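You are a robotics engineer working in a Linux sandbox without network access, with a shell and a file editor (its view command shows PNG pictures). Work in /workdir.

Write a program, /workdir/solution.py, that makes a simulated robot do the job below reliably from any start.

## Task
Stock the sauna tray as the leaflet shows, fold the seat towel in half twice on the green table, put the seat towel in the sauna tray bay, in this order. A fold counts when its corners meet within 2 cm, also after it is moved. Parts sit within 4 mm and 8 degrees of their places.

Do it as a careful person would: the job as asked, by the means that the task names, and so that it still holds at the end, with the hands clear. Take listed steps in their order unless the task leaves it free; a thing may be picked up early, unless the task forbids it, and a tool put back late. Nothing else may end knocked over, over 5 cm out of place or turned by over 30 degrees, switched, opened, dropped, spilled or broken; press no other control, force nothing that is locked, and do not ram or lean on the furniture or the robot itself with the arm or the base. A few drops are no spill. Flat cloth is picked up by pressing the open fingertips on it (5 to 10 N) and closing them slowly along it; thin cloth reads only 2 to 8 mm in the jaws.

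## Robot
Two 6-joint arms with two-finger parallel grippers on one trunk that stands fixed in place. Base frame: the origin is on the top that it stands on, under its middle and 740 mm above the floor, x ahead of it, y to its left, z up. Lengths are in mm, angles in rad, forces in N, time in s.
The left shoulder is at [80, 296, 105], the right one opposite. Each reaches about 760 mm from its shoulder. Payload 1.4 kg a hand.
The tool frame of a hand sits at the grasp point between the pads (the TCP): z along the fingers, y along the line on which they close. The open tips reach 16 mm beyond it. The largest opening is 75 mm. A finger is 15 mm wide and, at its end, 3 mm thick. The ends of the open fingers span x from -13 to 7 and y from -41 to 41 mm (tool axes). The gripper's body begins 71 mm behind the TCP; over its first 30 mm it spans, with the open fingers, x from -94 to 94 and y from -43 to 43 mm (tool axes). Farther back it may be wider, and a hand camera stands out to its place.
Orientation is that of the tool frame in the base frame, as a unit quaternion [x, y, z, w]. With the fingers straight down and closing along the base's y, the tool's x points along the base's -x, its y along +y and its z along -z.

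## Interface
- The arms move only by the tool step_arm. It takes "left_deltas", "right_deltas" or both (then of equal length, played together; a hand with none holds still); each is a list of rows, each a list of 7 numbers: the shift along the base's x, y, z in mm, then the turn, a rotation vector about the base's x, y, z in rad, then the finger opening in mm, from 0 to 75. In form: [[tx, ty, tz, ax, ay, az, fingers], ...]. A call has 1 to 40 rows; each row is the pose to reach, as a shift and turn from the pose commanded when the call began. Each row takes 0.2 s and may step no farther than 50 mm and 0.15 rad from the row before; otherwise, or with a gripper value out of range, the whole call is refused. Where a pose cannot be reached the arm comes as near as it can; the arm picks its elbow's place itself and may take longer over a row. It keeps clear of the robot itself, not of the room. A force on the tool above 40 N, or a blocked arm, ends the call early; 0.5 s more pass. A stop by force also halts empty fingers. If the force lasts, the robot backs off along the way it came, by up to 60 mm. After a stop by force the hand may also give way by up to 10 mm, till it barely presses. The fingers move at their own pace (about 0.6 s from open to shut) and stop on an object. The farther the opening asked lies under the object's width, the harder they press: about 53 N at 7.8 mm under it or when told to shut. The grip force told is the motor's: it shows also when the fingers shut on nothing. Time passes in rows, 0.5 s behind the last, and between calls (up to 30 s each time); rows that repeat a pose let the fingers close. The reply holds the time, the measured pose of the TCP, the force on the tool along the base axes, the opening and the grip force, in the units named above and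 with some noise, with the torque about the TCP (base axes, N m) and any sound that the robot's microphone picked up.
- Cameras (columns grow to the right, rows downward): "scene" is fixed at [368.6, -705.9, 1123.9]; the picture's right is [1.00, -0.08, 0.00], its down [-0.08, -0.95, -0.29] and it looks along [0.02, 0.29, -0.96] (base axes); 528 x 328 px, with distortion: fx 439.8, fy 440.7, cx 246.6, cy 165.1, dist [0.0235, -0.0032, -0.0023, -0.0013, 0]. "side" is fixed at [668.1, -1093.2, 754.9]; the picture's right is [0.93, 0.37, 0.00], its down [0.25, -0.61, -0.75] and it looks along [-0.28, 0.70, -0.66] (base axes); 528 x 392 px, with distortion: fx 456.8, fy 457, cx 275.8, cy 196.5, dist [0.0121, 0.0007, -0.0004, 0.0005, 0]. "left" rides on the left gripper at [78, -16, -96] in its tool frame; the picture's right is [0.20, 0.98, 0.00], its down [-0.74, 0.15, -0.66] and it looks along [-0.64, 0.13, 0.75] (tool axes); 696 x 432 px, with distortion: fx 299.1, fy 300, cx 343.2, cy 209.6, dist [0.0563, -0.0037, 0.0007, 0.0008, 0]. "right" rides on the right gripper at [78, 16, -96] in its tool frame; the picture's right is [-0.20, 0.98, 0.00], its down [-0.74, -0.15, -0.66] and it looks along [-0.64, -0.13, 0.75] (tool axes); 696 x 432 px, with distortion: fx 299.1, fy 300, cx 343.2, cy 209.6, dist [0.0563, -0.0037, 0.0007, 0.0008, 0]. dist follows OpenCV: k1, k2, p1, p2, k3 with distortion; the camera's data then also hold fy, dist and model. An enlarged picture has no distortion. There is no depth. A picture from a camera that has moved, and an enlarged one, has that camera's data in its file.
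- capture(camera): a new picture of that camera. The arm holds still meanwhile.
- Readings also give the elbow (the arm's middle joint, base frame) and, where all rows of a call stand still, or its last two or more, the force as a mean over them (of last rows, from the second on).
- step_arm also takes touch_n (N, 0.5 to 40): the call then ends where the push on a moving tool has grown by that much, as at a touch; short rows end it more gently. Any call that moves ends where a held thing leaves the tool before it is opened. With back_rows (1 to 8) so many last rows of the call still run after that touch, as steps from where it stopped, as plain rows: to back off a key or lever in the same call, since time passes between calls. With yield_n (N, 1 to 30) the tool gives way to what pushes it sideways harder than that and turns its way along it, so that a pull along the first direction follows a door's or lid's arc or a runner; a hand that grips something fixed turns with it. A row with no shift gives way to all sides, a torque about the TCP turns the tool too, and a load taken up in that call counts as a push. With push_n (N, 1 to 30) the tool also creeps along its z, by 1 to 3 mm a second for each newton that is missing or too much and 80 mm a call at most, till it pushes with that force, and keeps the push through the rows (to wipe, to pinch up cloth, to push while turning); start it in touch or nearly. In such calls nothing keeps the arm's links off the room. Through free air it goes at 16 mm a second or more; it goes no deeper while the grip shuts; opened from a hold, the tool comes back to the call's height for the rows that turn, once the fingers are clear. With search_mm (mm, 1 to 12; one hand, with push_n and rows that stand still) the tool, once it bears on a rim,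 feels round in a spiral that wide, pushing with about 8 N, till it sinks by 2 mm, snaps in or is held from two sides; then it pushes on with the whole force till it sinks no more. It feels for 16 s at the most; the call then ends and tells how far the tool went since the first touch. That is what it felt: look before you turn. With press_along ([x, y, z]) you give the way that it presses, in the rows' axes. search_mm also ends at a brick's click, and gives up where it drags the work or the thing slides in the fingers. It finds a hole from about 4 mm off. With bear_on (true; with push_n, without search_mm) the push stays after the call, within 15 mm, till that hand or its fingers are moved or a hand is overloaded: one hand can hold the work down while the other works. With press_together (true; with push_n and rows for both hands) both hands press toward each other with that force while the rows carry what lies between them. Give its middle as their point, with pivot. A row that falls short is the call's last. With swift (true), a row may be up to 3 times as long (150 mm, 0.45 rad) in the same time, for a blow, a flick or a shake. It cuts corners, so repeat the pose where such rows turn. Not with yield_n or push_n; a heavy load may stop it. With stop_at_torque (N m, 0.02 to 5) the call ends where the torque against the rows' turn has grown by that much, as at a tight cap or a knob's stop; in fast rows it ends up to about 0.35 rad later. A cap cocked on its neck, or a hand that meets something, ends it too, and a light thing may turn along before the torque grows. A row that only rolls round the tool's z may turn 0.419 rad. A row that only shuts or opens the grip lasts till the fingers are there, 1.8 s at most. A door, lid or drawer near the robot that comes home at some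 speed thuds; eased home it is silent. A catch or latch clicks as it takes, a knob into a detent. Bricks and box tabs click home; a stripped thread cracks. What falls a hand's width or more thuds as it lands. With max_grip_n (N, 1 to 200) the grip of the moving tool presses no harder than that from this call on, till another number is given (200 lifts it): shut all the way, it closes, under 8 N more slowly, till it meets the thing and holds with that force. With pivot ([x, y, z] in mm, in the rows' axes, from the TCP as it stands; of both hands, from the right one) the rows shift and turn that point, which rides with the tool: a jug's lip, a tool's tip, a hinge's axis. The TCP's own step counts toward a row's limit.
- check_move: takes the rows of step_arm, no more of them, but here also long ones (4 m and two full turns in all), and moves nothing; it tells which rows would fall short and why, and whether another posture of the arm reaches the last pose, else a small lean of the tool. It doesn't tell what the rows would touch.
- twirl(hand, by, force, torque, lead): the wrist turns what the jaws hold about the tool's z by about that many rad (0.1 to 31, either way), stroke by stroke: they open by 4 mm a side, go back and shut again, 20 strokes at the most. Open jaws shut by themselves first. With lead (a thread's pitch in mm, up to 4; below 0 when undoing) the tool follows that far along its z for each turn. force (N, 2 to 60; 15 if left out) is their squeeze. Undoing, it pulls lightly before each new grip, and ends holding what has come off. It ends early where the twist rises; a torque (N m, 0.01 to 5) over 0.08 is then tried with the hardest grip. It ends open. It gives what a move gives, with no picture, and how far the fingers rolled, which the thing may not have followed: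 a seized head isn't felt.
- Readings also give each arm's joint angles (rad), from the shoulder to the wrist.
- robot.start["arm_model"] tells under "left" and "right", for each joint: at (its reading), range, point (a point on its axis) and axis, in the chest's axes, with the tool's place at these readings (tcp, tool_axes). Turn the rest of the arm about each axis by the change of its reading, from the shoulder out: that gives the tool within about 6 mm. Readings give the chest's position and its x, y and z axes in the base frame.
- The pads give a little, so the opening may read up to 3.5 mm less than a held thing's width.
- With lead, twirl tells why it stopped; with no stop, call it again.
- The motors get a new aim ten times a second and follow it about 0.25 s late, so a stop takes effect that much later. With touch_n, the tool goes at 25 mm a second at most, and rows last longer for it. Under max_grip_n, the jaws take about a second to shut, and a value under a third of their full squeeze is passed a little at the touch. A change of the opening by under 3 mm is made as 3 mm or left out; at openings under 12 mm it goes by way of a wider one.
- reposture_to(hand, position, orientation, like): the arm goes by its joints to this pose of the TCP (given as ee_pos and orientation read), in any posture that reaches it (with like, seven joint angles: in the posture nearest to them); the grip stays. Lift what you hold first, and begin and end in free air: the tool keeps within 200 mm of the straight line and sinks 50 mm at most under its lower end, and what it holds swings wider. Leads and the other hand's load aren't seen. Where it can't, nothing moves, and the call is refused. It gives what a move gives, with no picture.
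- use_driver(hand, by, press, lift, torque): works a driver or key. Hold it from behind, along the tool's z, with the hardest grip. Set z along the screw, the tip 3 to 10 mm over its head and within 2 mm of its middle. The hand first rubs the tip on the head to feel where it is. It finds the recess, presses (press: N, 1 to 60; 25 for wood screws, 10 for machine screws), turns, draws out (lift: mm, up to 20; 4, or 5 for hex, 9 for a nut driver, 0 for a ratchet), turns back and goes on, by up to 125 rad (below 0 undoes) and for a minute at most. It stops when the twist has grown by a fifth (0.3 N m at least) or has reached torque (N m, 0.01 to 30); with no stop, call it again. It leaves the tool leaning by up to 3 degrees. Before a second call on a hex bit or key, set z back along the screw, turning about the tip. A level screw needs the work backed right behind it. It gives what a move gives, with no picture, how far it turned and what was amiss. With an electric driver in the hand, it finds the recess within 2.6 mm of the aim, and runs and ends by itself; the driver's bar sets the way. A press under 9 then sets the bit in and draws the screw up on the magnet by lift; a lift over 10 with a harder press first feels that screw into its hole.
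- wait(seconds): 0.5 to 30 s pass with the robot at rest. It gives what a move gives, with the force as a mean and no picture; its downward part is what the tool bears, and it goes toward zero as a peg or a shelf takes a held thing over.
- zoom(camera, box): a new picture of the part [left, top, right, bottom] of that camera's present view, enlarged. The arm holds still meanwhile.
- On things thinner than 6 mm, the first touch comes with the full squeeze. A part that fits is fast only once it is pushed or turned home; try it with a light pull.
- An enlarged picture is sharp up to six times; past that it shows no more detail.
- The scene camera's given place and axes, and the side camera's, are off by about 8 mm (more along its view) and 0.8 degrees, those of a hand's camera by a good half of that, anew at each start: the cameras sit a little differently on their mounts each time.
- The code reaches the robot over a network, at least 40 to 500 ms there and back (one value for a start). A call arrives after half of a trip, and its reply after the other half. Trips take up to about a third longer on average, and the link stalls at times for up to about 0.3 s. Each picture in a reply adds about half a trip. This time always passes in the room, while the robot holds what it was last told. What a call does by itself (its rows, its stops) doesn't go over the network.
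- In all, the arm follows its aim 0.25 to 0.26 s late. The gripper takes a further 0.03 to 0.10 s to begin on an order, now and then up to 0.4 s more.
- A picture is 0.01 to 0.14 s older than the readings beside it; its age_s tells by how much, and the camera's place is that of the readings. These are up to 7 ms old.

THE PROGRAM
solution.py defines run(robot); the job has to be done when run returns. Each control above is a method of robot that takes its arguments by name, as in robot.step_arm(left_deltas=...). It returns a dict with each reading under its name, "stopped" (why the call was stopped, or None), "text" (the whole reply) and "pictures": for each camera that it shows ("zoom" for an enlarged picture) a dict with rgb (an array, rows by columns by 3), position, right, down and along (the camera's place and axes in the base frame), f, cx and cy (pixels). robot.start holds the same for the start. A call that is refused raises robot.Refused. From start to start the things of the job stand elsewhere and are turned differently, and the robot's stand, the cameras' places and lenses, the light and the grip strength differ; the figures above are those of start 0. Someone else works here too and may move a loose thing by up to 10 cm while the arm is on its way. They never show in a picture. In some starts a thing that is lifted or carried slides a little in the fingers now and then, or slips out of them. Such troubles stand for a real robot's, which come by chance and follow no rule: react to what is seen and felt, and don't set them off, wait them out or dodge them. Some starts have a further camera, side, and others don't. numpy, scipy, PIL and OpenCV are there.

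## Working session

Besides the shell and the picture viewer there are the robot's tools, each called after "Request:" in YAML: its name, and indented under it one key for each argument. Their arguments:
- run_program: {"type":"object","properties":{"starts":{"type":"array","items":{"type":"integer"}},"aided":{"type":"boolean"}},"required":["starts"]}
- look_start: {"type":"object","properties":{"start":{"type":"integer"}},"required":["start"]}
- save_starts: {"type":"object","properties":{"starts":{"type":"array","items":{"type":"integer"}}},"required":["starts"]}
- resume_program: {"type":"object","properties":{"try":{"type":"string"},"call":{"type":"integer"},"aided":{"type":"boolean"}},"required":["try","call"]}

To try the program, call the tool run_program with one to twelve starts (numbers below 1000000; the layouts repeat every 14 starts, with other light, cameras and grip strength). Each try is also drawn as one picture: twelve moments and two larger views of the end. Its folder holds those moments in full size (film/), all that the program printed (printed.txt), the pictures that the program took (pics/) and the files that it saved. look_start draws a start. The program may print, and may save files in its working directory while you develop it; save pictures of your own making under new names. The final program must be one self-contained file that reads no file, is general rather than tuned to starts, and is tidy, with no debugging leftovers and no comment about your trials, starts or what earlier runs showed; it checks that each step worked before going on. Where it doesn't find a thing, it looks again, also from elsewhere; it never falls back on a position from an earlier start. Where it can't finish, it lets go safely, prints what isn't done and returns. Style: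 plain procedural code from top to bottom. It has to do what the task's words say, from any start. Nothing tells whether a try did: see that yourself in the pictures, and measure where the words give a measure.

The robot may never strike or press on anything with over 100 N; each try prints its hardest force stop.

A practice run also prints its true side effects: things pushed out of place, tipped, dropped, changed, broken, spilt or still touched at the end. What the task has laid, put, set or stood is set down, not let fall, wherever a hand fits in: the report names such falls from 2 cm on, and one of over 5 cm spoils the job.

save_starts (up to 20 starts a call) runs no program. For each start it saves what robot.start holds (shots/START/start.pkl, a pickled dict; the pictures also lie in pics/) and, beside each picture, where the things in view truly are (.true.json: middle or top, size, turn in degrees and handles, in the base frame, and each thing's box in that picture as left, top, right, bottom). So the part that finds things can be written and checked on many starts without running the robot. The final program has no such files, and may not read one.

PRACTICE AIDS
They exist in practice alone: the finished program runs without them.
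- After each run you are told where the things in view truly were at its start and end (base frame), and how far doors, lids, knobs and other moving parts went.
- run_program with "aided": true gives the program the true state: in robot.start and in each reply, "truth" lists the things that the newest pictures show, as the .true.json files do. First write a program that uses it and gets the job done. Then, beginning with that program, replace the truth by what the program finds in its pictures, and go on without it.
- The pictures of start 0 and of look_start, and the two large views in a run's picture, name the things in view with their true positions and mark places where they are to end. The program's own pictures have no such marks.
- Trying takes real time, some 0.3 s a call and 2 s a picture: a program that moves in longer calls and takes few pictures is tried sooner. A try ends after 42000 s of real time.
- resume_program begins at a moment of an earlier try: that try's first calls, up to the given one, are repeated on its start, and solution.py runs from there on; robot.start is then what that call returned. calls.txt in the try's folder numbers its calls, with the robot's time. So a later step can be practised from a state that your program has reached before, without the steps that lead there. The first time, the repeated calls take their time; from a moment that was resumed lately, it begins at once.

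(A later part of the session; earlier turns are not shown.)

Request:
run_program:
  starts: [112,113,114,115,116,117,118,119,120,121,122,123]
  aided: true

```text
start 112: the program ran to its end; ended at 1261 s after 695 calls; force stops 0; side effects: st cloth is still touched; picture: runs/065_start112/film.png
truly, at the start (base frame, mm): tar shampoo bottle middle [446.0, -172.0, 57.0], turned 150.0 degrees; lotion bottle middle [362.0, -381.0, 52.0], turned -80.0 degrees; birch scent bottle middle [277.0, -473.0, 49.0], turned 8.0 degrees; sauna honey bottle middle [161.0, -324.0, 40.0], turned -136.0 degrees; tar soap bar middle [194.0, -393.0, 35.0], turned -39.0 degrees; sauna sand timer middle [464.0, -266.0, 9.0], turned -49.0 degrees; nail brush middle [276.0, -357.0, 43.0], turned 11.0 degrees; pumice stone middle [342.0, -276.0, 38.0], turned -110.0 degrees; seat towel middle [214.0, -137.0, 21.0], its own corners [[191.0, -116.0, 3.0], [102.0, -80.0, 6.0], [129.0, -212.0, 8.0], [345.0, -72.0, 3.0]], 27% lying open; green table top [375.0, -191.0, 0.0], turned -45.0 degrees; sauna tray bay top [541.0, -463.0, 5.0], turned -45.0 degrees; sauna tray middle [502.0, -502.0, 15.0], turned -45.0 degrees
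truly, at the end (base frame, mm): tar shampoo bottle middle [465.0, -675.0, 63.0], turned 106.0 degrees; lotion bottle middle [332.0, -538.0, 58.0], turned -109.0 degrees; birch scent bottle middle [420.0, -629.0, 55.0], turned -82.0 degrees; sauna honey bottle middle [377.0, -585.0, 46.0], turned 119.0 degrees; tar soap bar middle [504.0, -629.0, 41.0], turned -45.0 degrees; sauna sand timer middle [459.0, -581.0, 71.0], turned -46.0 degrees; nail brush middle [418.0, -540.0, 49.0], turned -45.0 degrees; pumice stone middle [373.0, -495.0, 44.0], turned 135.0 degrees; seat towel middle [338.0, -105.0, 17.0], its own corners [[192.0, -130.0, 3.0], [331.0, -5.0, 3.0], [255.0, -29.0, 3.0], [490.0, -14.0, 3.0]], 28% lying open; green table top [375.0, -191.0, 0.0], turned -45.0 degrees; sauna tray bay top [541.0, -463.0, 5.0], turned -45.0 degrees; leaflet middle [765.0, -281.0, 133.0], turned -47.0 degrees; sauna tray middle [502.0, -502.0, 15.0], turned -45.0 degrees
Trying again: the arms would meet.
Trying again: the arms would meet.
Trying again: the arms would meet.
Trying again: the arms would meet.
Trying again: the arms would meet.
Trying again: the arms would meet.
Trying again: the arms would meet.
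Trying again: the towel would not lie flat.
Trying again: the arms would meet.
Trying again: the left arm fell short of its goal.
Trying again: the left arm fell short of its goal.
Stopped because the left arm fell short of its goal. Not done: the towel is not folded twice; the towel is not laid in the bay.
695 t1261 END cpu 91 rss 400 8

start 113: the program did not end by itself; ended at 438 s after 285 calls; force stops 0; side effects: none; picture: runs/065_start113/film.png
truly, at the start (base frame, mm): tar shampoo bottle middle [466.0, -176.0, 57.0], turned 115.0 degrees; lotion bottle middle [417.0, -241.0, 52.0], turned -8.0 degrees; birch scent bottle middle [280.0, -426.0, 49.0], turned 175.0 degrees; sauna honey bottle middle [140.0, -359.0, 40.0], turned -57.0 degrees; tar soap bar middle [357.0, -401.0, 35.0], turned -115.0 degrees; sauna sand timer middle [437.0, -313.0, 9.0], turned -37.0 degrees; nail brush middle [351.0, -314.0, 43.0], turned 159.0 degrees; pumice stone middle [233.0, -380.0, 38.0], turned -74.0 degrees; seat towel middle [233.0, -166.0, 21.0], its own corners [[197.0, -155.0, 3.0], [108.0, -168.0, 4.0], [208.0, -282.0, 5.0], [326.0, -29.0, 3.0]], 29% lying open; green table top [375.0, -191.0, 0.0], turned -45.0 degrees; sauna tray bay top [541.0, -463.0, 5.0], turned -45.0 degrees; sauna tray middle [502.0, -502.0, 15.0], turned -45.0 degrees
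truly, at the end (base frame, mm): tar shampoo bottle middle [466.0, -675.0, 63.0], turned 55.0 degrees; lotion bottle middle [417.0, -241.0, 52.0], turned -8.0 degrees; birch scent bottle middle [421.0, -631.0, 55.0], turned -154.0 degrees; sauna honey bottle middle [140.0, -359.0, 40.0], turned -57.0 degrees; tar soap bar middle [506.0, -627.0, 41.0], turned 135.0 degrees; sauna sand timer middle [459.0, -580.0, 71.0], turned -45.0 degrees; nail brush middle [418.0, -542.0, 49.0], turned -45.0 degrees; pumice stone middle [373.0, -495.0, 44.0], turned -45.0 degrees; seat towel middle [233.0, -166.0, 21.0], its own corners [[197.0, -155.0, 3.0], [108.0, -168.0, 4.0], [208.0, -282.0, 5.0], [326.0, -29.0, 3.0]], 29% lying open; green table top [375.0, -191.0, 0.0], turned -45.0 degrees; sauna tray bay top [541.0, -463.0, 5.0], turned -45.0 degrees; sauna tray middle [502.0, -502.0, 15.0], turned -45.0 degrees

start 114: the program did not end by itself; ended at 429 s after 255 calls; force stops 0; side effects: none; picture: runs/065_start114/film.png
truly, at the start (base frame, mm): tar shampoo bottle middle [453.0, -198.0, 57.0], turned -25.0 degrees; lotion bottle middle [154.0, -330.0, 52.0], turned 131.0 degrees; birch scent bottle middle [250.0, -316.0, 49.0], turned -47.0 degrees; sauna honey bottle middle [179.0, -428.0, 40.0], turned -138.0 degrees; tar soap bar middle [300.0, -375.0, 35.0], turned 103.0 degrees; sauna sand timer middle [482.0, -267.0, 9.0], turned -44.0 degrees; nail brush middle [354.0, -253.0, 43.0], turned -136.0 degrees; pumice stone middle [242.0, -461.0, 38.0], turned 78.0 degrees; seat towel middle [217.0, -139.0, 21.0], its own corners [[182.0, -137.0, 3.0], [99.0, -172.0, 3.0], [236.0, -263.0, 3.0], [270.0, 8.0, 3.0]], 29% lying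 open; green table top [375.0, -191.0, 0.0], turned -45.0 degrees; sauna tray bay top [541.0, -463.0, 5.0], turned -45.0 degrees; sauna tray middle [502.0, -502.0, 15.0], turned -45.0 degrees
truly, at the end (base frame, mm): tar shampoo bottle middle [467.0, -675.0, 63.0], turned -69.0 degrees; lotion bottle middle [154.0, -330.0, 52.0], turned 131.0 degrees; birch scent bottle middle [422.0, -630.0, 55.0], turned 148.0 degrees; sauna honey bottle middle [377.0, -584.0, 46.0], turned 117.0 degrees; tar soap bar middle [505.0, -628.0, 41.0], turned 135.0 degrees; sauna sand timer middle [459.0, -583.0, 71.0], turned -46.0 degrees; nail brush middle [417.0, -541.0, 49.0], turned -45.0 degrees; pumice stone middle [373.0, -496.0, 44.0], turned 135.0 degrees; seat towel middle [217.0, -139.0, 21.0], its own corners [[182.0, -137.0, 3.0], [99.0, -172.0, 3.0], [236.0, -263.0, 3.0], [270.0, 8.0, 3.0]], 29% lying open; green table top [375.0, -191.0, 0.0], turned -45.0 degrees; sauna tray bay top [541.0, -463.0, 5.0], turned -45.0 degrees; sauna tray middle [502.0, -502.0, 15.0], turned -45.0 degrees

start 115: the program did not end by itself; ended at 450 s after 275 calls; force stops 0; side effects: none; picture: runs/065_start115/film.png
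truly, at the start (base frame, mm): tar shampoo bottle middle [389.0, -237.0, 57.0], turned 175.0 degrees; lotion bottle middle [214.0, -383.0, 52.0], turned 178.0 degrees; birch scent bottle middle [288.0, -411.0, 49.0], turned -101.0 degrees; sauna honey bottle middle [158.0, -332.0, 40.0], turned 169.0 degrees; tar soap bar middle [381.0, -367.0, 35.0], turned 99.0 degrees; sauna sand timer middle [453.0, -283.0, 9.0], turned -45.0 degrees; nail brush middle [314.0, -304.0, 43.0], turned -63.0 degrees; pumice stone middle [256.0, -505.0, 38.0], turned 50.0 degrees; seat towel middle [253.0, -141.0, 22.0], its own corners [[225.0, -122.0, 3.0], [132.0, -112.0, 5.0], [191.0, -238.0, 6.0], [366.0, -44.0, 3.0]], 27% lying open; green table top [375.0, -191.0, 0.0], turned -45.0 degrees; sauna tray bay top [541.0, -463.0, 5.0], turned -45.0 degrees; sauna tray middle [502.0, -502.0, 15.0], turned -45.0 degrees
truly, at the end (base frame, mm): tar shampoo bottle middle [466.0, -675.0, 63.0], turned 132.0 degrees; lotion bottle middle [214.0, -383.0, 52.0], turned 178.0 degrees; birch scent bottle middle [422.0, -630.0, 55.0], turned -142.0 degrees; sauna honey bottle middle [158.0, -332.0, 40.0], turned 169.0 degrees; tar soap bar middle [506.0, -627.0, 41.0], turned 135.0 degrees; sauna sand timer middle [458.0, -583.0, 71.0], turned -45.0 degrees; nail brush middle [417.0, -542.0, 49.0], turned -45.0 degrees; pumice stone middle [372.0, -496.0, 44.0], turned 136.0 degrees; seat towel middle [253.0, -141.0, 22.0], its own corners [[225.0, -122.0, 3.0], [132.0, -112.0, 5.0], [191.0, -238.0, 6.0], [366.0, -44.0, 3.0]], 27% lying open; green table top [375.0, -191.0, 0.0], turned -45.0 degrees; sauna tray bay top [541.0, -463.0, 5.0], turned -45.0 degrees; sauna tray middle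 [502.0, -502.0, 15.0], turned -45.0 degrees

start 116: the program ran to its end; ended at 2584 s after 1371 calls; force stops 1, the hardest at 52 N; side effects: none; picture: runs/065_start116/film.png
truly, at the start (base frame, mm): tar shampoo bottle middle [276.0, -354.0, 57.0], turned 41.0 degrees; lotion bottle middle [181.0, -398.0, 52.0], turned 44.0 degrees; birch scent bottle middle [251.0, -510.0, 49.0], turned -149.0 degrees; sauna honey bottle middle [205.0, -336.0, 40.0], turned -26.0 degrees; tar soap bar middle [345.0, -394.0, 35.0], turned 67.0 degrees; sauna sand timer middle [434.0, -319.0, 9.0], turned -55.0 degrees; nail brush middle [361.0, -245.0, 43.0], turned -32.0 degrees; pumice stone middle [414.0, -196.0, 38.0], turned -63.0 degrees; seat towel middle [245.0, -123.0, 20.0], its own corners [[211.0, -122.0, 3.0], [119.0, -150.0, 8.0], [253.0, -246.0, 3.0], [328.0, 33.0, 3.0]], 31% lying open; green table top [375.0, -191.0, 0.0], turned -45.0 degrees; sauna tray bay top [541.0, -463.0, 5.0], turned -45.0 degrees; sauna tray middle [502.0, -502.0, 15.0], turned -45.0 degrees; leaflet middle [789.0, -281.0, 133.0], turned -49.0 degrees
truly, at the end (base frame, mm): tar shampoo bottle middle [466.0, -687.0, 63.0], turned 36.0 degrees; lotion bottle middle [341.0, -538.0, 58.0], turned 54.0 degrees; birch scent bottle middle [425.0, -637.0, 55.0], turned 147.0 degrees; sauna honey bottle middle [385.0, -589.0, 46.0], turned 150.0 degrees; tar soap bar middle [509.0, -641.0, 41.0], turned 131.0 degrees; sauna sand timer middle [465.0, -592.0, 71.0], turned -49.0 degrees; nail brush middle [428.0, -548.0, 49.0], turned -49.0 degrees; pumice stone middle [386.0, -500.0, 44.0], turned -50.0 degrees; seat towel middle [395.0, -82.0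, 8.0], its own corners [[214.0, 56.0, 3.0], [426.0, 113.0, 13.0], [496.0, -223.0, 47.0], [389.0, -300.0, 4.0]], 56% lying open; green table top [375.0, -191.0, 0.0], turned -45.0 degrees; sauna tray bay top [557.0, -480.0, 5.0], turned -49.0 degrees
Trying again: the sand timer slipped in the fingers.
Trying again: the fold is not even.
Trying again: the left arm fell short of its goal.
Trying again: the towel is no longer where it was.
Trying again: the right hand has no room to pinch the towel.
Trying again: the arms would meet.
Trying again: the towel is no longer where it was.
Trying again: the towel would not lie flat.
Trying again: no room for the left arm to move the towel.
Trying again: the towel is not to be seen.
Trying again: the left hand can't reach along its way.
Trying again: the towel is no longer where it was.
Trying again: the towel would not lie flat.
Trying again: the arms would meet.
Trying again: the arms would meet.
Stopped because the towel would not lie flat. Not done: the towel is not folded twice; the towel is not laid in the bay.
1371 t2584 END cpu 118 rss 391 8

start 117: the program ran to its end; ended at 778 s after 937 calls; force stops 0; side effects: none; picture: runs/065_start117/film.png
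truly, at the start (base frame, mm): tar shampoo bottle middle [388.0, -264.0, 57.0], turned -25.0 degrees; lotion bottle middle [365.0, -385.0, 52.0], turned -46.0 degrees; birch scent bottle middle [437.0, -216.0, 49.0], turned 81.0 degrees; sauna honey bottle middle [242.0, -450.0, 40.0], turned 152.0 degrees; tar soap bar middle [311.0, -420.0, 35.0], turned -40.0 degrees; sauna sand timer middle [450.0, -310.0, 9.0], turned -46.0 degrees; nail brush middle [344.0, -304.0, 43.0], turned 30.0 degrees; pumice stone middle [219.0, -338.0, 38.0], turned 52.0 degrees; seat towel middle [266.0, -129.0, 20.0], its own corners [[229.0, -116.0, 3.0], [138.0, -130.0, 7.0], [237.0, -246.0, 4.0], [341.0, -3.0, 3.0]], 28% lying open; green table top [375.0, -191.0, 0.0], turned -45.0 degrees; sauna tray bay top [541.0, -463.0, 5.0], turned -45.0 degrees; sauna tray middle [502.0, -502.0, 15.0], turned -45.0 degrees
truly, at the end (base frame, mm): tar shampoo bottle middle [388.0, -264.0, 57.0], turned -25.0 degrees; lotion bottle middle [365.0, -385.0, 52.0], turned -46.0 degrees; birch scent bottle middle [437.0, -216.0, 49.0], turned 81.0 degrees; sauna honey bottle middle [242.0, -450.0, 40.0], turned 152.0 degrees; tar soap bar middle [311.0, -420.0, 35.0], turned -40.0 degrees; sauna sand timer middle [450.0, -310.0, 9.0], turned -46.0 degrees; nail brush middle [344.0, -304.0, 43.0], turned 30.0 degrees; pumice stone middle [372.0, -496.0, 44.0], turned -44.0 degrees; seat towel middle [266.0, -129.0, 20.0], its own corners [[229.0, -116.0, 3.0], [138.0, -130.0, 7.0], [237.0, -246.0, 4.0], [341.0, -3.0, 3.0]], 28% lying open; green table top [375.0, -191.0, 0.0], turned -45.0 degrees; sauna tray bay top [541.0, -463.0, 5.0], turned -45.0 degrees
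Trying again: the nail brush is not to be seen.
Trying again: the nail brush is not to be seen.
Trying again: the nail brush is not to be seen.
Stopped because the nail brush is not to be seen. Not done: the nail brush is not stocked; the soap is not stocked; the sand timer is not stocked; the tar bottle is not stocked; the birch bottle is not stocked; the honey bottle is not stocked; the lotion bottle is not stocked; the towel is not folded twice; the towel is not laid in the bay.
937 t778 END cpu 296 rss 560 1

start 118: the program ran to its end; ended at 703 s after 419 calls; force stops 0; side effects: none; picture: runs/065_start118/film.png
truly, at the start (base frame, mm): tar shampoo bottle middle [371.0, -255.0, 57.0], turned -62.0 degrees; lotion bottle middle [395.0, -372.0, 52.0], turned 45.0 degrees; birch scent bottle middle [248.0, -354.0, 49.0], turned -20.0 degrees; sauna honey bottle middle [198.0, -441.0, 40.0], turned 47.0 degrees; tar soap bar middle [298.0, -384.0, 35.0], turned 28.0 degrees; sauna sand timer middle [476.0, -253.0, 9.0], turned -35.0 degrees; nail brush middle [330.0, -333.0, 43.0], turned -30.0 degrees; pumice stone middle [159.0, -283.0, 38.0], turned -147.0 degrees; seat towel middle [230.0, -108.0, 20.0], its own corners [[192.0, -101.0, 3.0], [103.0, -118.0, 4.0], [221.0, -235.0, 4.0], [339.0, 27.0, 3.0]], 32% lying open; green table top [375.0, -191.0, 0.0], turned -45.0 degrees; sauna tray bay top [541.0, -463.0, 5.0], turned -45.0 degrees; sauna tray middle [502.0, -502.0, 15.0], turned -45.0 degrees; leaflet middle [778.0, -270.0, 133.0], turned -44.0 degrees
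truly, at the end (base frame, mm): tar shampoo bottle middle [465.0, -675.0, 63.0], turned -108.0 degrees; lotion bottle middle [332.0, -538.0, 58.0], turned 15.0 degrees; birch scent bottle middle [422.0, -628.0, 55.0], turned -141.0 degrees; sauna honey bottle middle [377.0, -583.0, 46.0], turned -57.0 degrees; tar soap bar middle [506.0, -628.0, 41.0], turned 136.0 degrees; sauna sand timer middle [459.0, -581.0, 71.0], turned -45.0 degrees; nail brush middle [418.0, -540.0, 49.0], turned -45.0 degrees; pumice stone middle [373.0, -495.0, 44.0], turned 135.0 degrees; seat towel middle [342.0, -88.0, 6.0], its own corners [[201.0, 46.0, 3.0], [243.0, -286.0, 3.0], [493.0, -226.0, 10.0], [442.0, 96.0, 6.0]], 69% lying open; green table top [375.0, -191.0, 0.0], turned -45.0 degrees; sauna tray bay top [541.0, -463.0, 5.0], turned -45.0 degrees
Trying again: the towel is not to be seen.
Trying again: the towel is not to be seen.
Trying again: the towel is not to be seen.
Stopped because the towel is not to be seen. Not done: the towel is not folded twice; the towel is not laid in the bay.
419 t702 END cpu 83 rss 392 8

start 119: the program did not end by itself; ended at 281 s after 195 calls; force stops 0; side effects: none; picture: runs/065_start119/film.png
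truly, at the start (base frame, mm): tar shampoo bottle middle [359.0, -279.0, 57.0], turned 29.0 degrees; lotion bottle middle [349.0, -385.0, 52.0], turned -66.0 degrees; birch scent bottle middle [234.0, -344.0, 49.0], turned -147.0 degrees; sauna honey bottle middle [148.0, -348.0, 40.0], turned -157.0 degrees; tar soap bar middle [287.0, -465.0, 35.0], turned 36.0 degrees; sauna sand timer middle [446.0, -292.0, 9.0], turned -32.0 degrees; nail brush middle [223.0, -458.0, 43.0], turned 60.0 degrees; pumice stone middle [261.0, -387.0, 38.0], turned 59.0 degrees; seat towel middle [279.0, -169.0, 21.0], its own corners [[249.0, -160.0, 3.0], [154.0, -158.0, 5.0], [246.0, -286.0, 5.0], [402.0, -49.0, 3.0]], 30% lying open; green table top [375.0, -191.0, 0.0], turned -45.0 degrees; sauna tray bay top [541.0, -463.0, 5.0], turned -45.0 degrees; sauna tray middle [502.0, -502.0, 15.0], turned -45.0 degrees
truly, at the end (base frame, mm): tar shampoo bottle middle [462.0, -235.0, 19.0], turned -77.0 degrees; lotion bottle middle [349.0, -385.0, 52.0], turned -66.0 degrees; birch scent bottle middle [234.0, -344.0, 49.0], turned -147.0 degrees; sauna honey bottle middle [148.0, -348.0, 40.0], turned -157.0 degrees; tar soap bar middle [506.0, -628.0, 41.0], turned -44.0 degrees; sauna sand timer middle [459.0, -580.0, 71.0], turned -45.0 degrees; nail brush middle [417.0, -541.0, 49.0], turned -44.0 degrees; pumice stone middle [375.0, -496.0, 44.0], turned 135.0 degrees; seat towel middle [279.0, -169.0, 21.0], its own corners [[249.0, -160.0, 3.0], [154.0, -158.0, 5.0], [246.0, -286.0, 5.0], [402.0, -49.0, 3.0]], 30% lying open; green table top [375.0, -191.0, 0.0], turned -45.0 degrees; sauna tray bay top [541.0, -463.0, 5.0], turned -45.0 degrees; sauna tray middle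 [502.0, -502.0, 15.0], turned -45.0 degrees; leaflet middle [726.0, -277.0, 133.0], turned -46.0 degrees
Trying again: the tar bottle slipped in the fingers.

start 120: the program ran to its end; ended at 610 s after 1006 calls; force stops 0; side effects: none; picture: runs/065_start120/film.png
truly, at the start (base frame, mm): tar shampoo bottle middle [317.0, -431.0, 57.0], turned 14.0 degrees; lotion bottle middle [381.0, -381.0, 52.0], turned -130.0 degrees; birch scent bottle middle [232.0, -488.0, 49.0], turned -176.0 degrees; sauna honey bottle middle [282.0, -367.0, 40.0], turned -59.0 degrees; tar soap bar middle [173.0, -437.0, 35.0], turned 120.0 degrees; sauna sand timer middle [458.0, -277.0, 9.0], turned -51.0 degrees; nail brush middle [403.0, -198.0, 43.0], turned -158.0 degrees; pumice stone middle [154.0, -278.0, 38.0], turned 53.0 degrees; seat towel middle [223.0, -124.0, 20.0], its own corners [[189.0, -124.0, 3.0], [96.0, -152.0, 8.0], [230.0, -249.0, 3.0], [311.0, 32.0, 3.0]], 31% lying open; green table top [375.0, -191.0, 0.0], turned -45.0 degrees; sauna tray bay top [541.0, -463.0, 5.0], turned -45.0 degrees; sauna tray middle [502.0, -502.0, 15.0], turned -45.0 degrees; leaflet middle [717.0, -275.0, 133.0], turned -43.0 degrees
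truly, at the end (base frame, mm): tar shampoo bottle middle [317.0, -431.0, 57.0], turned 14.0 degrees; lotion bottle middle [381.0, -381.0, 52.0], turned -130.0 degrees; birch scent bottle middle [232.0, -488.0, 49.0], turned -176.0 degrees; sauna honey bottle middle [282.0, -367.0, 40.0], turned -59.0 degrees; tar soap bar middle [173.0, -437.0, 35.0], turned 120.0 degrees; sauna sand timer middle [458.0, -277.0, 9.0], turned -51.0 degrees; nail brush middle [403.0, -198.0, 43.0], turned -158.0 degrees; pumice stone middle [154.0, -278.0, 38.0], turned 53.0 degrees; seat towel middle [223.0, -124.0, 20.0], its own corners [[189.0, -124.0, 3.0], [96.0, -152.0, 8.0], [230.0, -249.0, 3.0], [311.0, 32.0, 3.0]], 31% lying open; green table top [375.0, -191.0, 0.0], turned -45.0 degrees; sauna tray bay top [541.0, -463.0, 5.0], turned -45.0 degrees
Trying again: the hand has no way to take the pumice stone.
Trying again: the hand has no way to take the pumice stone.
Trying again: the hand has no way to take the pumice stone.
Stopped because the hand has no way to take the pumice stone. Not done: the pumice stone is not stocked; the nail brush is not stocked; the soap is not stocked; the sand timer is not stocked; the tar bottle is not stocked; the birch bottle is not stocked; the honey bottle is not stocked; the lotion bottle is not stocked; the towel is not folded twice; the towel is not laid in the bay.
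1006 t610 END cpu 214 rss 532 0

start 121: the program ran to its end; ended at 647 s after 389 calls; force stops 0; side effects: st cloth is still touched; picture: runs/065_start121/film.png
truly, at the start (base frame, mm): tar shampoo bottle middle [397.0, -239.0, 57.0], turned 113.0 degrees; lotion bottle middle [373.0, -379.0, 52.0], turned -59.0 degrees; birch scent bottle middle [272.0, -360.0, 49.0], turned -129.0 degrees; sauna honey bottle middle [160.0, -397.0, 40.0], turned -115.0 degrees; tar soap bar middle [319.0, -405.0, 35.0], turned -28.0 degrees; sauna sand timer middle [459.0, -298.0, 9.0], turned -41.0 degrees; nail brush middle [357.0, -283.0, 43.0], turned -65.0 degrees; pumice stone middle [205.0, -317.0, 38.0], turned 137.0 degrees; seat towel middle [283.0, -120.0, 21.0], its own corners [[249.0, -109.0, 3.0], [158.0, -122.0, 5.0], [261.0, -235.0, 5.0], [357.0, 1.0, 3.0]], 28% lying open; green table top [375.0, -191.0, 0.0], turned -45.0 degrees; sauna tray bay top [541.0, -463.0, 5.0], turned -45.0 degrees; sauna tray middle [502.0, -502.0, 15.0], turned -45.0 degrees; leaflet middle [726.0, -247.0, 133.0], turned -36.0 degrees
truly, at the end (base frame, mm): tar shampoo bottle middle [467.0, -677.0, 63.0], turned 70.0 degrees; lotion bottle middle [331.0, -539.0, 58.0], turned -88.0 degrees; birch scent bottle middle [421.0, -630.0, 55.0], turned 6.0 degrees; sauna honey bottle middle [378.0, -586.0, 46.0], turned 95.0 degrees; tar soap bar middle [506.0, -627.0, 41.0], turned -45.0 degrees; sauna sand timer middle [459.0, -583.0, 71.0], turned -46.0 degrees; nail brush middle [418.0, -542.0, 49.0], turned -45.0 degrees; pumice stone middle [372.0, -496.0, 44.0], turned 135.0 degrees; seat towel middle [302.0, -131.0, 13.0], its own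 corners [[156.0, -47.0, 3.0], [164.0, -122.0, 3.0], [348.0, -124.0, 3.0], [458.0, -42.0, 3.0]], 45% lying open; green table top [375.0, -191.0, 0.0], turned -45.0 degrees; sauna tray bay top [541.0, -463.0, 5.0], turned -45.0 degrees; leaflet middle [726.0, -247.0, 133.0], turned -36.0 degrees
Trying again: the left arm fell short of its goal.
Trying again: the arms would meet.
Trying again: the left arm fell short of its goal.
Trying again: the left arm fell short of its goal.
Trying again: the left arm fell short of its goal.
Stopped because the left arm fell short of its goal. Not done: the towel is not folded twice; the towel is not laid in the bay.
389 t647 END cpu 76 rss 391 8

start 122: the program ran to its end; ended at 842 s after 471 calls; force stops 0; side effects: none; picture: runs/065_start122/film.png
truly, at the start (base frame, mm): tar shampoo bottle middle [376.0, -264.0, 57.0], turned 66.0 degrees; lotion bottle middle [357.0, -399.0, 52.0], turned -63.0 degrees; birch scent bottle middle [216.0, -346.0, 49.0], turned -41.0 degrees; sauna honey bottle middle [273.0, -443.0, 40.0], turned 39.0 degrees; tar soap bar middle [231.0, -405.0, 35.0], turned 30.0 degrees; sauna sand timer middle [463.0, -269.0, 9.0], turned -42.0 degrees; nail brush middle [391.0, -353.0, 43.0], turned 93.0 degrees; pumice stone middle [172.0, -389.0, 38.0], turned 58.0 degrees; seat towel middle [230.0, -118.0, 22.0], its own corners [[203.0, -99.0, 3.0], [110.0, -88.0, 5.0], [171.0, -218.0, 5.0], [370.0, -20.0, 3.0]], 29% lying open; green table top [375.0, -191.0, 0.0], turned -45.0 degrees; sauna tray bay top [541.0, -463.0, 5.0], turned -45.0 degrees; sauna tray middle [502.0, -502.0, 15.0], turned -45.0 degrees
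truly, at the end (base frame, mm): tar shampoo bottle middle [466.0, -675.0, 63.0], turned 22.0 degrees; lotion bottle middle [330.0, -539.0, 58.0], turned -93.0 degrees; birch scent bottle middle [421.0, -630.0, 55.0], turned 110.0 degrees; sauna honey bottle middle [376.0, -584.0, 46.0], turned 54.0 degrees; tar soap bar middle [506.0, -627.0, 41.0], turned -45.0 degrees; sauna sand timer middle [459.0, -580.0, 71.0], turned -45.0 degrees; nail brush middle [418.0, -540.0, 49.0], turned -45.0 degrees; pumice stone middle [372.0, -496.0, 44.0], turned 134.0 degrees; seat towel middle [536.0, -455.0, 19.0], its own corners [[521.0, -579.0, 13.0], [530.0, -570.0, 15.0], [526.0, -578.0, 9.0], [518.0, -575.0, 30.0]], 26% lying open; green table top [375.0, -191.0, 0.0], turned -45.0 degrees; sauna tray bay top [541.0, -463.0, 5.0], turned -45.0 degrees
Trying again: no room for the right arm to move the towel.
The tray is stocked, and the folded towel lies in its bay.
471 t842 END cpu 75 rss 372 8

start 123: the program ran to its end; ended at 795 s after 429 calls; force stops 0; side effects: none; picture: runs/065_start123/film.png
truly, at the start (base frame, mm): tar shampoo bottle middle [280.0, -460.0, 57.0], turned -133.0 degrees; lotion bottle middle [419.0, -204.0, 52.0], turned -52.0 degrees; birch scent bottle middle [304.0, -328.0, 49.0], turned 95.0 degrees; sauna honey bottle middle [175.0, -342.0, 40.0], turned 51.0 degrees; tar soap bar middle [350.0, -264.0, 35.0], turned -135.0 degrees; sauna sand timer middle [374.0, -346.0, 9.0], turned -49.0 degrees; nail brush middle [199.0, -427.0, 43.0], turned -88.0 degrees; pumice stone middle [234.0, -389.0, 38.0], turned -64.0 degrees; seat towel middle [276.0, -142.0, 21.0], its own corners [[243.0, -131.0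, 3.0], [152.0, -144.0, 4.0], [249.0, -253.0, 4.0], [352.0, -19.0, 3.0]], 28% lying open; green table top [375.0, -191.0, 0.0], turned -45.0 degrees; sauna tray bay top [541.0, -463.0, 5.0], turned -45.0 degrees; sauna tray middle [502.0, -502.0, 15.0], turned -45.0 degrees
truly, at the end (base frame, mm): tar shampoo bottle middle [467.0, -677.0, 63.0], turned -146.0 degrees; lotion bottle middle [332.0, -538.0, 58.0], turned -82.0 degrees; birch scent bottle middle [421.0, -630.0, 55.0], turned -38.0 degrees; sauna honey bottle middle [379.0, -585.0, 46.0], turned -38.0 degrees; tar soap bar middle [505.0, -629.0, 41.0], turned 135.0 degrees; sauna sand timer middle [459.0, -583.0, 71.0], turned -45.0 degrees; nail brush middle [418.0, -541.0, 49.0], turned -45.0 degrees; pumice stone middle [372.0, -496.0, 44.0], turned -45.0 degrees; seat towel middle [540.0, -451.0, 18.0], its own corners [[522.0, -581.0, 16.0], [525.0, -566.0, 15.0], [525.0, -568.0, 9.0], [513.0, -571.0, 29.0]], 27% lying open; green table top [375.0, -191.0, 0.0], turned -45.0 degrees; sauna tray bay top [541.0, -463.0, 5.0], turned -45.0 degrees
The tray is stocked, and the folded towel lies in its bay.
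429 t794 END cpu 67 rss 372 8
```

```bash
cd /workdir && wc -l dev/src/*.py && cat dev/src/10_geometry.py dev/src/15_body.py dev/src/20_things.py
```

```text
   127 dev/src/10_geometry.py
    28 dev/src/15_body.py
   137 dev/src/20_things.py
   214 dev/src/30_vision.py
   155 dev/src/40_arms.py
   160 dev/src/50_planning.py
   371 dev/src/60_survey.py
   171 dev/src/70_grasps.py
   352 dev/src/80_stocking.py
   296 dev/src/90_cloth.py
   121 dev/src/92_spreading.py
   138 dev/src/95_folding.py
    52 dev/src/99_run.py
  2322 total
"""Stock the sauna tray, fold the seat towel in half twice and lay it in the tray's bay.

Lengths are in mm, angles in rad. A pose is a 4 x 4 matrix; most helpers also take stacks of them.
"""
from contextlib import suppress
from itertools import islice
from types import SimpleNamespace

import cv2
import numpy as np
from numpy.linalg import inv, norm
from scipy.optimize import least_squares
from scipy.spatial.transform import Rotation


# ---------------------------------------------------------------- poses

def turn(axis, angle):
    """A rotation about x, y or z (axis 0, 1 or 2)."""
    angle = np.asarray(angle, float)
    i, j = (axis + 1) % 3, (axis + 2) % 3
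    T = np.zeros(angle.shape + (4, 4))
    T[..., axis, axis] = T[..., 3, 3] = 1
    T[..., i, i] = T[..., j, j] = np.cos(angle)
    T[..., j, i] = np.sin(angle)
    T[..., i, j] = -np.sin(angle)
    return T


def shift(x, y, z):
    point = np.stack(np.broadcast_arrays(x, y, z), -1)
    T = np.tile(np.eye(4), point.shape[:-1] + (1, 1))
    T[..., :3, 3] = point
    return T


def to_pose(vector):
    """The pose for a shift and a rotation vector."""
    vector = np.asarray(vector, float)
    T = shift(vector[..., 0], vector[..., 1], vector[..., 2])
    T[..., :3, :3] = Rotation.from_rotvec(vector[..., 3:].reshape(-1, 3)).as_matrix().reshape(T[..., :3, :3].shape)
    return T


def to_vector(T):
    rotation = Rotation.from_matrix(T[..., :3, :3].reshape(-1, 3, 3)).as_rotvec()
    return np.concatenate([T[..., :3, 3], rotation.reshape(T.shape[:-2] + (3,))], -1)


def apply(T, points):
    return points @ np.swapaxes(T[..., :3, :3], -1, -2) + T[..., None, :3, 3]


def unit(vector):
    return vector / np.maximum(norm(vector, axis=-1, keepdims=True), 1e-9)


def heading(vector):
    return np.arctan2(vector[..., 1], vector[..., 0])


def grid(*axes):
    """Every combination of the given values, one in a row."""
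    return np.stack(np.meshgrid(*axes, indexing="ij"), -1).reshape(-1, len(axes)).astype(float)


def blend(start, end, steps):
    """Poses on the straight line from start to end, both included."""
    share = np.linspace(0, 1, steps + 1)[:, None]
    poses = to_pose(share * to_vector(inv(start) @ end))
    return start @ poses


# ---------------------------------------------------------------- the arms

SIDE = {"left": -1.0, "right": 1.0}
OTHER = {"left": "right", "right": "left"}
JOINT_LOW = np.array([-2.583, -1.536, 0.5, -1.536, 0.1, -2.059])
JOINT_HIGH = np.array([3.019, 2.059, 3.054, 1.536, 3.04, 2.059])
UPPER_ARM, FOREARM, WRIST_DROP, TOOL_OFFSET = 264.0, (245.0, 60.0), 74.0, (44.0, 166.3)
DOWN = turn(1, np.pi)


def arm_foot(hand):
    return np.array([60.0, -300.0 * SIDE[hand], 105.0])


def links(hand, q):
    """The poses of upper arm, forearm, wrist and tool for the joint angles q."""
    side = SIDE[hand]
    upper = shift(*arm_foot(hand)) @ turn(2, side * q[..., 0]) @ shift(20, 0, 0) @ turn(1, q[..., 1])
    fore = upper @ shift(0, 0, UPPER_ARM) @ turn(1, q[..., 2] - np.pi / 2)
    wrist = fore @ shift(FOREARM[0], 0, FOREARM[1]) @ turn(1, q[..., 3] - np.pi / 2)
    tool = wrist @ shift(0, 0, -WRIST_DROP) @ turn(0, side * (np.pi / 2 - q[..., 4])) @ turn(2, -side * q[..., 5])
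    return upper, fore, wrist, tool @ shift(-TOOL_OFFSET[0], 0, -TOOL_OFFSET[1]) @ DOWN


def inverse_kinematics(hand, T):
    """The elbow-up joint angles for a tool pose; NaN where it is out of reach."""
    side = SIDE[hand]
    wrist = T[..., :3, :] @ np.array([-TOOL_OFFSET[0], 0, -TOOL_OFFSET[1], 1]) - arm_foot(hand)
    yaw = heading(wrist)
    M = turn(2, -yaw) @ T @ DOWN
    pitch = np.arctan2(M[..., 0, 2], M[..., 2, 2])
    sway = np.arcsin(np.clip(M[..., 1, 2], -1, 1))
    roll = np.arctan2(M[..., 1, 0], M[..., 1, 1])
    out = norm(wrist[..., :2], axis=-1) - 20 + WRIST_DROP * np.sin(pitch)
    up = wrist[..., 2] + WRIST_DROP * np.cos(pitch)
    fore = norm(FOREARM)
    cosine = (out ** 2 + up ** 2 - UPPER_ARM ** 2 - fore ** 2) / (2 * UPPER_ARM * fore)
    bend = np.arccos(np.where(abs(cosine) < 1, cosine, np.nan))
    shoulder = np.arctan2(out, up) - np.arctan2(fore * np.sin(bend), UPPER_ARM + fore * np.cos(bend))
    elbow = bend + np.arctan2(FOREARM[1], FOREARM[0])
    return np.stack([side * yaw, shoulder, elbow, pitch - shoulder - elbow + np.pi,
                     np.pi / 2 + side * sway, -side * roll], -1)


def joint_room(q, count=6):
    """How far the first so many joints stay from their limits."""
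    return np.nan_to_num(np.minimum(q - JOINT_LOW, JOINT_HIGH - q)[..., :count].min(-1), nan=-1.0)


def tool_at(point, yaw, tilt, roll=0.0):
    """Fingers down at a point, tipped forward by tilt towards the heading yaw, then rolled."""
    point = np.asarray(point, float)
    place = shift(point[..., 0], point[..., 1], point[..., 2])
    return place @ turn(2, yaw) @ turn(1, -np.asarray(tilt)) @ turn(2, roll) @ DOWN


def spheres(start, end, count):
    """Rows of centre and radius along a line."""
    return np.linspace(start, end, count, dtype=float)


def moved(T, balls):
    centres = apply(T, balls[:, :3])
    return np.concatenate([centres, np.broadcast_to(balls[:, 3:], centres.shape[:-1] + (1,))], -1)


def hand_spheres(hand, opening):
    """The convex pieces of a hand in its tool frame, each as rows of centre and radius."""
    slices = [(14, -8, 2, 3), (4, -16, 3, 3), (-8, -27, 5, 4), (-22, -39, 7, 4), (-38, -56, 10, 4), (-55, -82, 13, 4)]
    finger = [spheres((7 - r, opening / 2 + r, z, r), (back + r, opening / 2 + r, z, r), n) for z, back, r, n in slices]
    fingers = [np.vstack(rows) * [1, side, 1, 1] for side in (-1, 1) for rows in (finger[:4], finger[3:])]
    rail = np.c_[grid(np.linspace(-82, -7, 4), np.linspace(-31, 31, 4), [-82]), np.full(16, 15)]
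    motor = np.vstack([spheres((-44, 0, -112, 32), (-44, 0, -170, 38), 4), spheres((-80, -14, -108, 17), (-80, 14, -108, 17), 2)])
    camera = np.array([[86, 17 * SIDE[hand], -110, 20.0]])
    return fingers + [rail, motor, camera, spheres((-10, 0, -125, 8), (75, 14 * SIDE[hand], -122, 8), 7)]


# Upper arm, forearm and wrist in their own frames, and the foot that they stand on.
LINK_SPHERES = [np.vstack([[0, 0, 0, 54], np.c_[grid([0], [-14, 14], np.linspace(38, UPPER_ARM, 7)), np.full(14, 33)]]),
                np.vstack([spheres((0, 0, 0, 45), (60, 0, 60, 42), 3), spheres((100, 0, 60, 38), (245, 0, 60, 40), 5)]),
                np.vstack([spheres((0, 0, 0, 40), (65, 0, -WRIST_DROP, 40), 4), [[25, 0, -WRIST_DROP, 38]]])]
FOOT_SPHERES = spheres((0, 0, -75, 55), (0, 0, 0, 55), 3)


# ---------------------------------------------------------------- the things

# Colours relative to the table's green: log(red / green), log(blue / green), log(brightness).
COLOURS = {
    "table": (0.0, 0.0, 0.0),
    "brown glass": (0.5, -0.14, -0.5),
    "black": (0.27, 0.17, -0.65),
    "white": (0.14, 0.23, 0.6),
    "label": (0.17, 0.13, 0.45),
    "blue": (-0.29, 0.67, 0.1),
    "green": (-0.31, -0.33, -0.2),
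    "yellow": (0.32, -0.84, 0.17),
    "orange": (0.5, -0.74, -0.16),
    "brown cap": (0.59, -0.23, -0.25),
    "soap": (0.32, 0.09, -0.72),
    "wood": (0.26, -0.04, 0.48),
    "bristle": (0.2, 0.03, 0.22),
    "pink": (0.82, 0.42, 0.33),
    "stone": (0.16, 0.19, 0.14),
    "insert": (0.35, 0.1, -0.38),
    "tray": (0.49, -0.16, 0.05),
    "paper": (0.15, 0.22, 0.7),
    "wall": (0.82, 0.09, -0.3),
}
ROUGH = {"stone": True, "bristle": True, "wood": False}
GREY = np.array([0.15, 0.22], np.float32)
COLOUR_INDEX = {name: i for i, name in enumerate(COLOURS)}


def rounded_box(size, radius):
    """Vertices of an upright box with rounded edges."""
    size = np.array(size, float)
    directions = unit(grid([0, 0.5, 1], [0, 0.5, 1], [0, 0.5, 1])[1:])
    corner = size / 2 - radius + radius * directions
    return np.vstack([corner * sign for sign in grid([-1, 1], [-1, 1], [-1, 1])]) + [0, 0, size[2] / 2]


def rings(profile, count=48):
    """Vertices of a solid of revolution, from its (radius, height) pairs."""
    angle = np.arange(count) * 2 * np.pi / count
    return np.vstack([np.c_[r * np.cos(angle), r * np.sin(angle), np.full(count, z)] for r, z in profile])


def box_skin(size, paint, step):
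    """Rows of point, normal, area and colour that cover an upright box."""
    rows = []
    for axis in range(3):
        counts = [1 if i == axis else max(2, round(size[i] / step)) for i in range(3)]
        face = grid(*[(np.arange(n) + 0.5) / n - 0.5 for n in counts]) * size + [0, 0, size[2] / 2]
        area = np.prod(size) / size[axis] / len(face)
        for normal in (np.eye(3)[axis], -np.eye(3)[axis]):
            rows += [[*p, *normal, area, COLOUR_INDEX[paint(*p)]] for p in face + normal * size[axis] / 2]
    return np.array(rows)


def box_thing(size, radius, paint, step, **more):
    return SimpleNamespace(size=np.array(size, float), round=False, pieces=[rounded_box(size, radius)], edges=None,
                           skin=box_skin(size, paint, step), **more)


def box_part(size, radius, paint, pocket, turns):
    """A box-shaped part; turns are the headings in its pocket that look the same."""
    return box_thing(size, radius, paint, 7, pocket=pocket, turns=np.array(turns))


def bottle_part(width, height, body, cap, pocket):
    r, neck, shoulder, label = width / 2, height - 16.0, height - 28.0, (height - 72.0, height - 42.0)
    bands = [(0, 0, r, 0, body), (r, 0, r, label[0], body), (r, label[0], r, label[1], "label"),
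             (r, label[1], r, shoulder, body), (r, shoulder, 10, neck, body),
             (10, neck, 10, height, cap), (10, height, 0, height, cap)]
    rows = []
    for r0, z0, r1, z1, colour in bands:
        length = np.hypot(r1 - r0, z1 - z0)
        count = int(np.ceil(length / 10))
        for share, angle in grid((np.arange(count) + 0.5) / count, np.arange(10) * np.pi / 5):
            radius, out = r0 + share * (r1 - r0), np.array([np.cos(angle), np.sin(angle)])
            rows.append([*radius * out, z0 + share * (z1 - z0), *out * (z1 - z0) / length, (r0 - r1) / length,
                         radius * np.pi / 5 * length / count, COLOUR_INDEX[colour]])
    pieces = [rings([(r - 1, 0), (r, 1), (r, shoulder), (10, neck)]), rings([(10, neck), (10, height)])]
    return SimpleNamespace(size=np.array([width, width, height], float), round=True, pieces=pieces, edges=None,
                           skin=np.array(rows), pocket=pocket, turns=np.arange(24) * np.pi / 12)


def timer_paint(x, y, z):
    if y > -8.9 or abs(x) > 5 or not 42 < z < 123:
        return "wood"
    return "pink" if z < 77 else "white"


# The parts in the order of the leaflet's steps, each with its pocket in the tray's frame.
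PARTS = {
    "pumice stone": box_part((42, 20, 75), 5, lambda x, y, z: "stone", (-95.6, -87), (0, np.pi)),
    "nail brush": box_part((34, 24, 85), 2, lambda x, y, z: "wood" if y > 0 else "bristle", (-32.3, -87), (0,)),
    "soap": box_part((50, 24, 70), 4, lambda x, y, z: "soap", (92.3, -87), (0, np.pi)),
    "sand timer": box_part((30, 18, 130), 2, timer_paint, (26, -87), (0,)),
    "tar bottle": bottle_part(38, 113, "brown glass", "black", (98.5, -147)),
    "birch bottle": bottle_part(29, 98, "green", "yellow", (33, -147)),
    "honey bottle": bottle_part(41, 80, "orange", "brown cap", (-30.3, -147)),
    "lotion bottle": bottle_part(34, 103, "white", "blue", (-96.5, -147)),
}
PARTS["nail brush"].pieces = [rounded_box((34, 12, 85), 3) + [0, 6, 0], rounded_box((29.5, 12, 81), 1) + [0, -6, 2]]

# The tray's frame: origin under its middle, y from the pockets towards the bay.
TRAY_SIZE, TRAY_FLOOR, BAY_SIZE, BAY_MIDDLE = (270.0, 360.0, 30.0), 5.0, (256.0, 235.0), (0.0, 55.5)


def edge_line(start, end, step):
    """Rows of point and direction along a straight edge."""
    start, end = np.array(start, float), np.array(end, float)
    count = max(2, int(norm(end - start) / step))
    share = (np.arange(count)[:, None] + 0.5) / count
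    return np.c_[start + share * (end - start), np.tile(unit(end - start), (count, 1))]


def edge_rectangle(x, y, z, width, depth, step):
    corners = np.array([[-1, -1, 0], [1, -1, 0], [1, 1, 0], [-1, 1, 0]]) * [width / 2, depth / 2, 0] + [x, y, z]
    return np.vstack([edge_line(corners[i - 1], corners[i], step) for i in range(4)])


def tray_edges():
    """The tray's rim and the mouths of its pockets, which are 2 mm wider than their parts."""
    width, depth, top = TRAY_SIZE
    rows = [edge_rectangle(0, 0, top, width, depth, 8), edge_rectangle(*BAY_MIDDLE, top, *BAY_SIZE, 8)]
    for part in PARTS.values():
        if part.round:
            mouth = rings([(part.size[0] / 2 + 1, 0)], 28)
            rows.append(np.c_[mouth + [*part.pocket, top], np.cross([0, 0, 1], unit(mouth))])
        else:
            rows.append(edge_rectangle(*part.pocket, top, *part.size[:2] + 2, 4))
    return np.vstack(rows)


TRAY = box_thing(TRAY_SIZE, 0, lambda x, y, z: "insert" if y < -62 else "tray", 25)
TRAY.edges = tray_edges()
LEAFLET, LEAFLET_LEAN = box_thing((420, 2, 297), 0, lambda x, y, z: "paper", 35), -0.47
```

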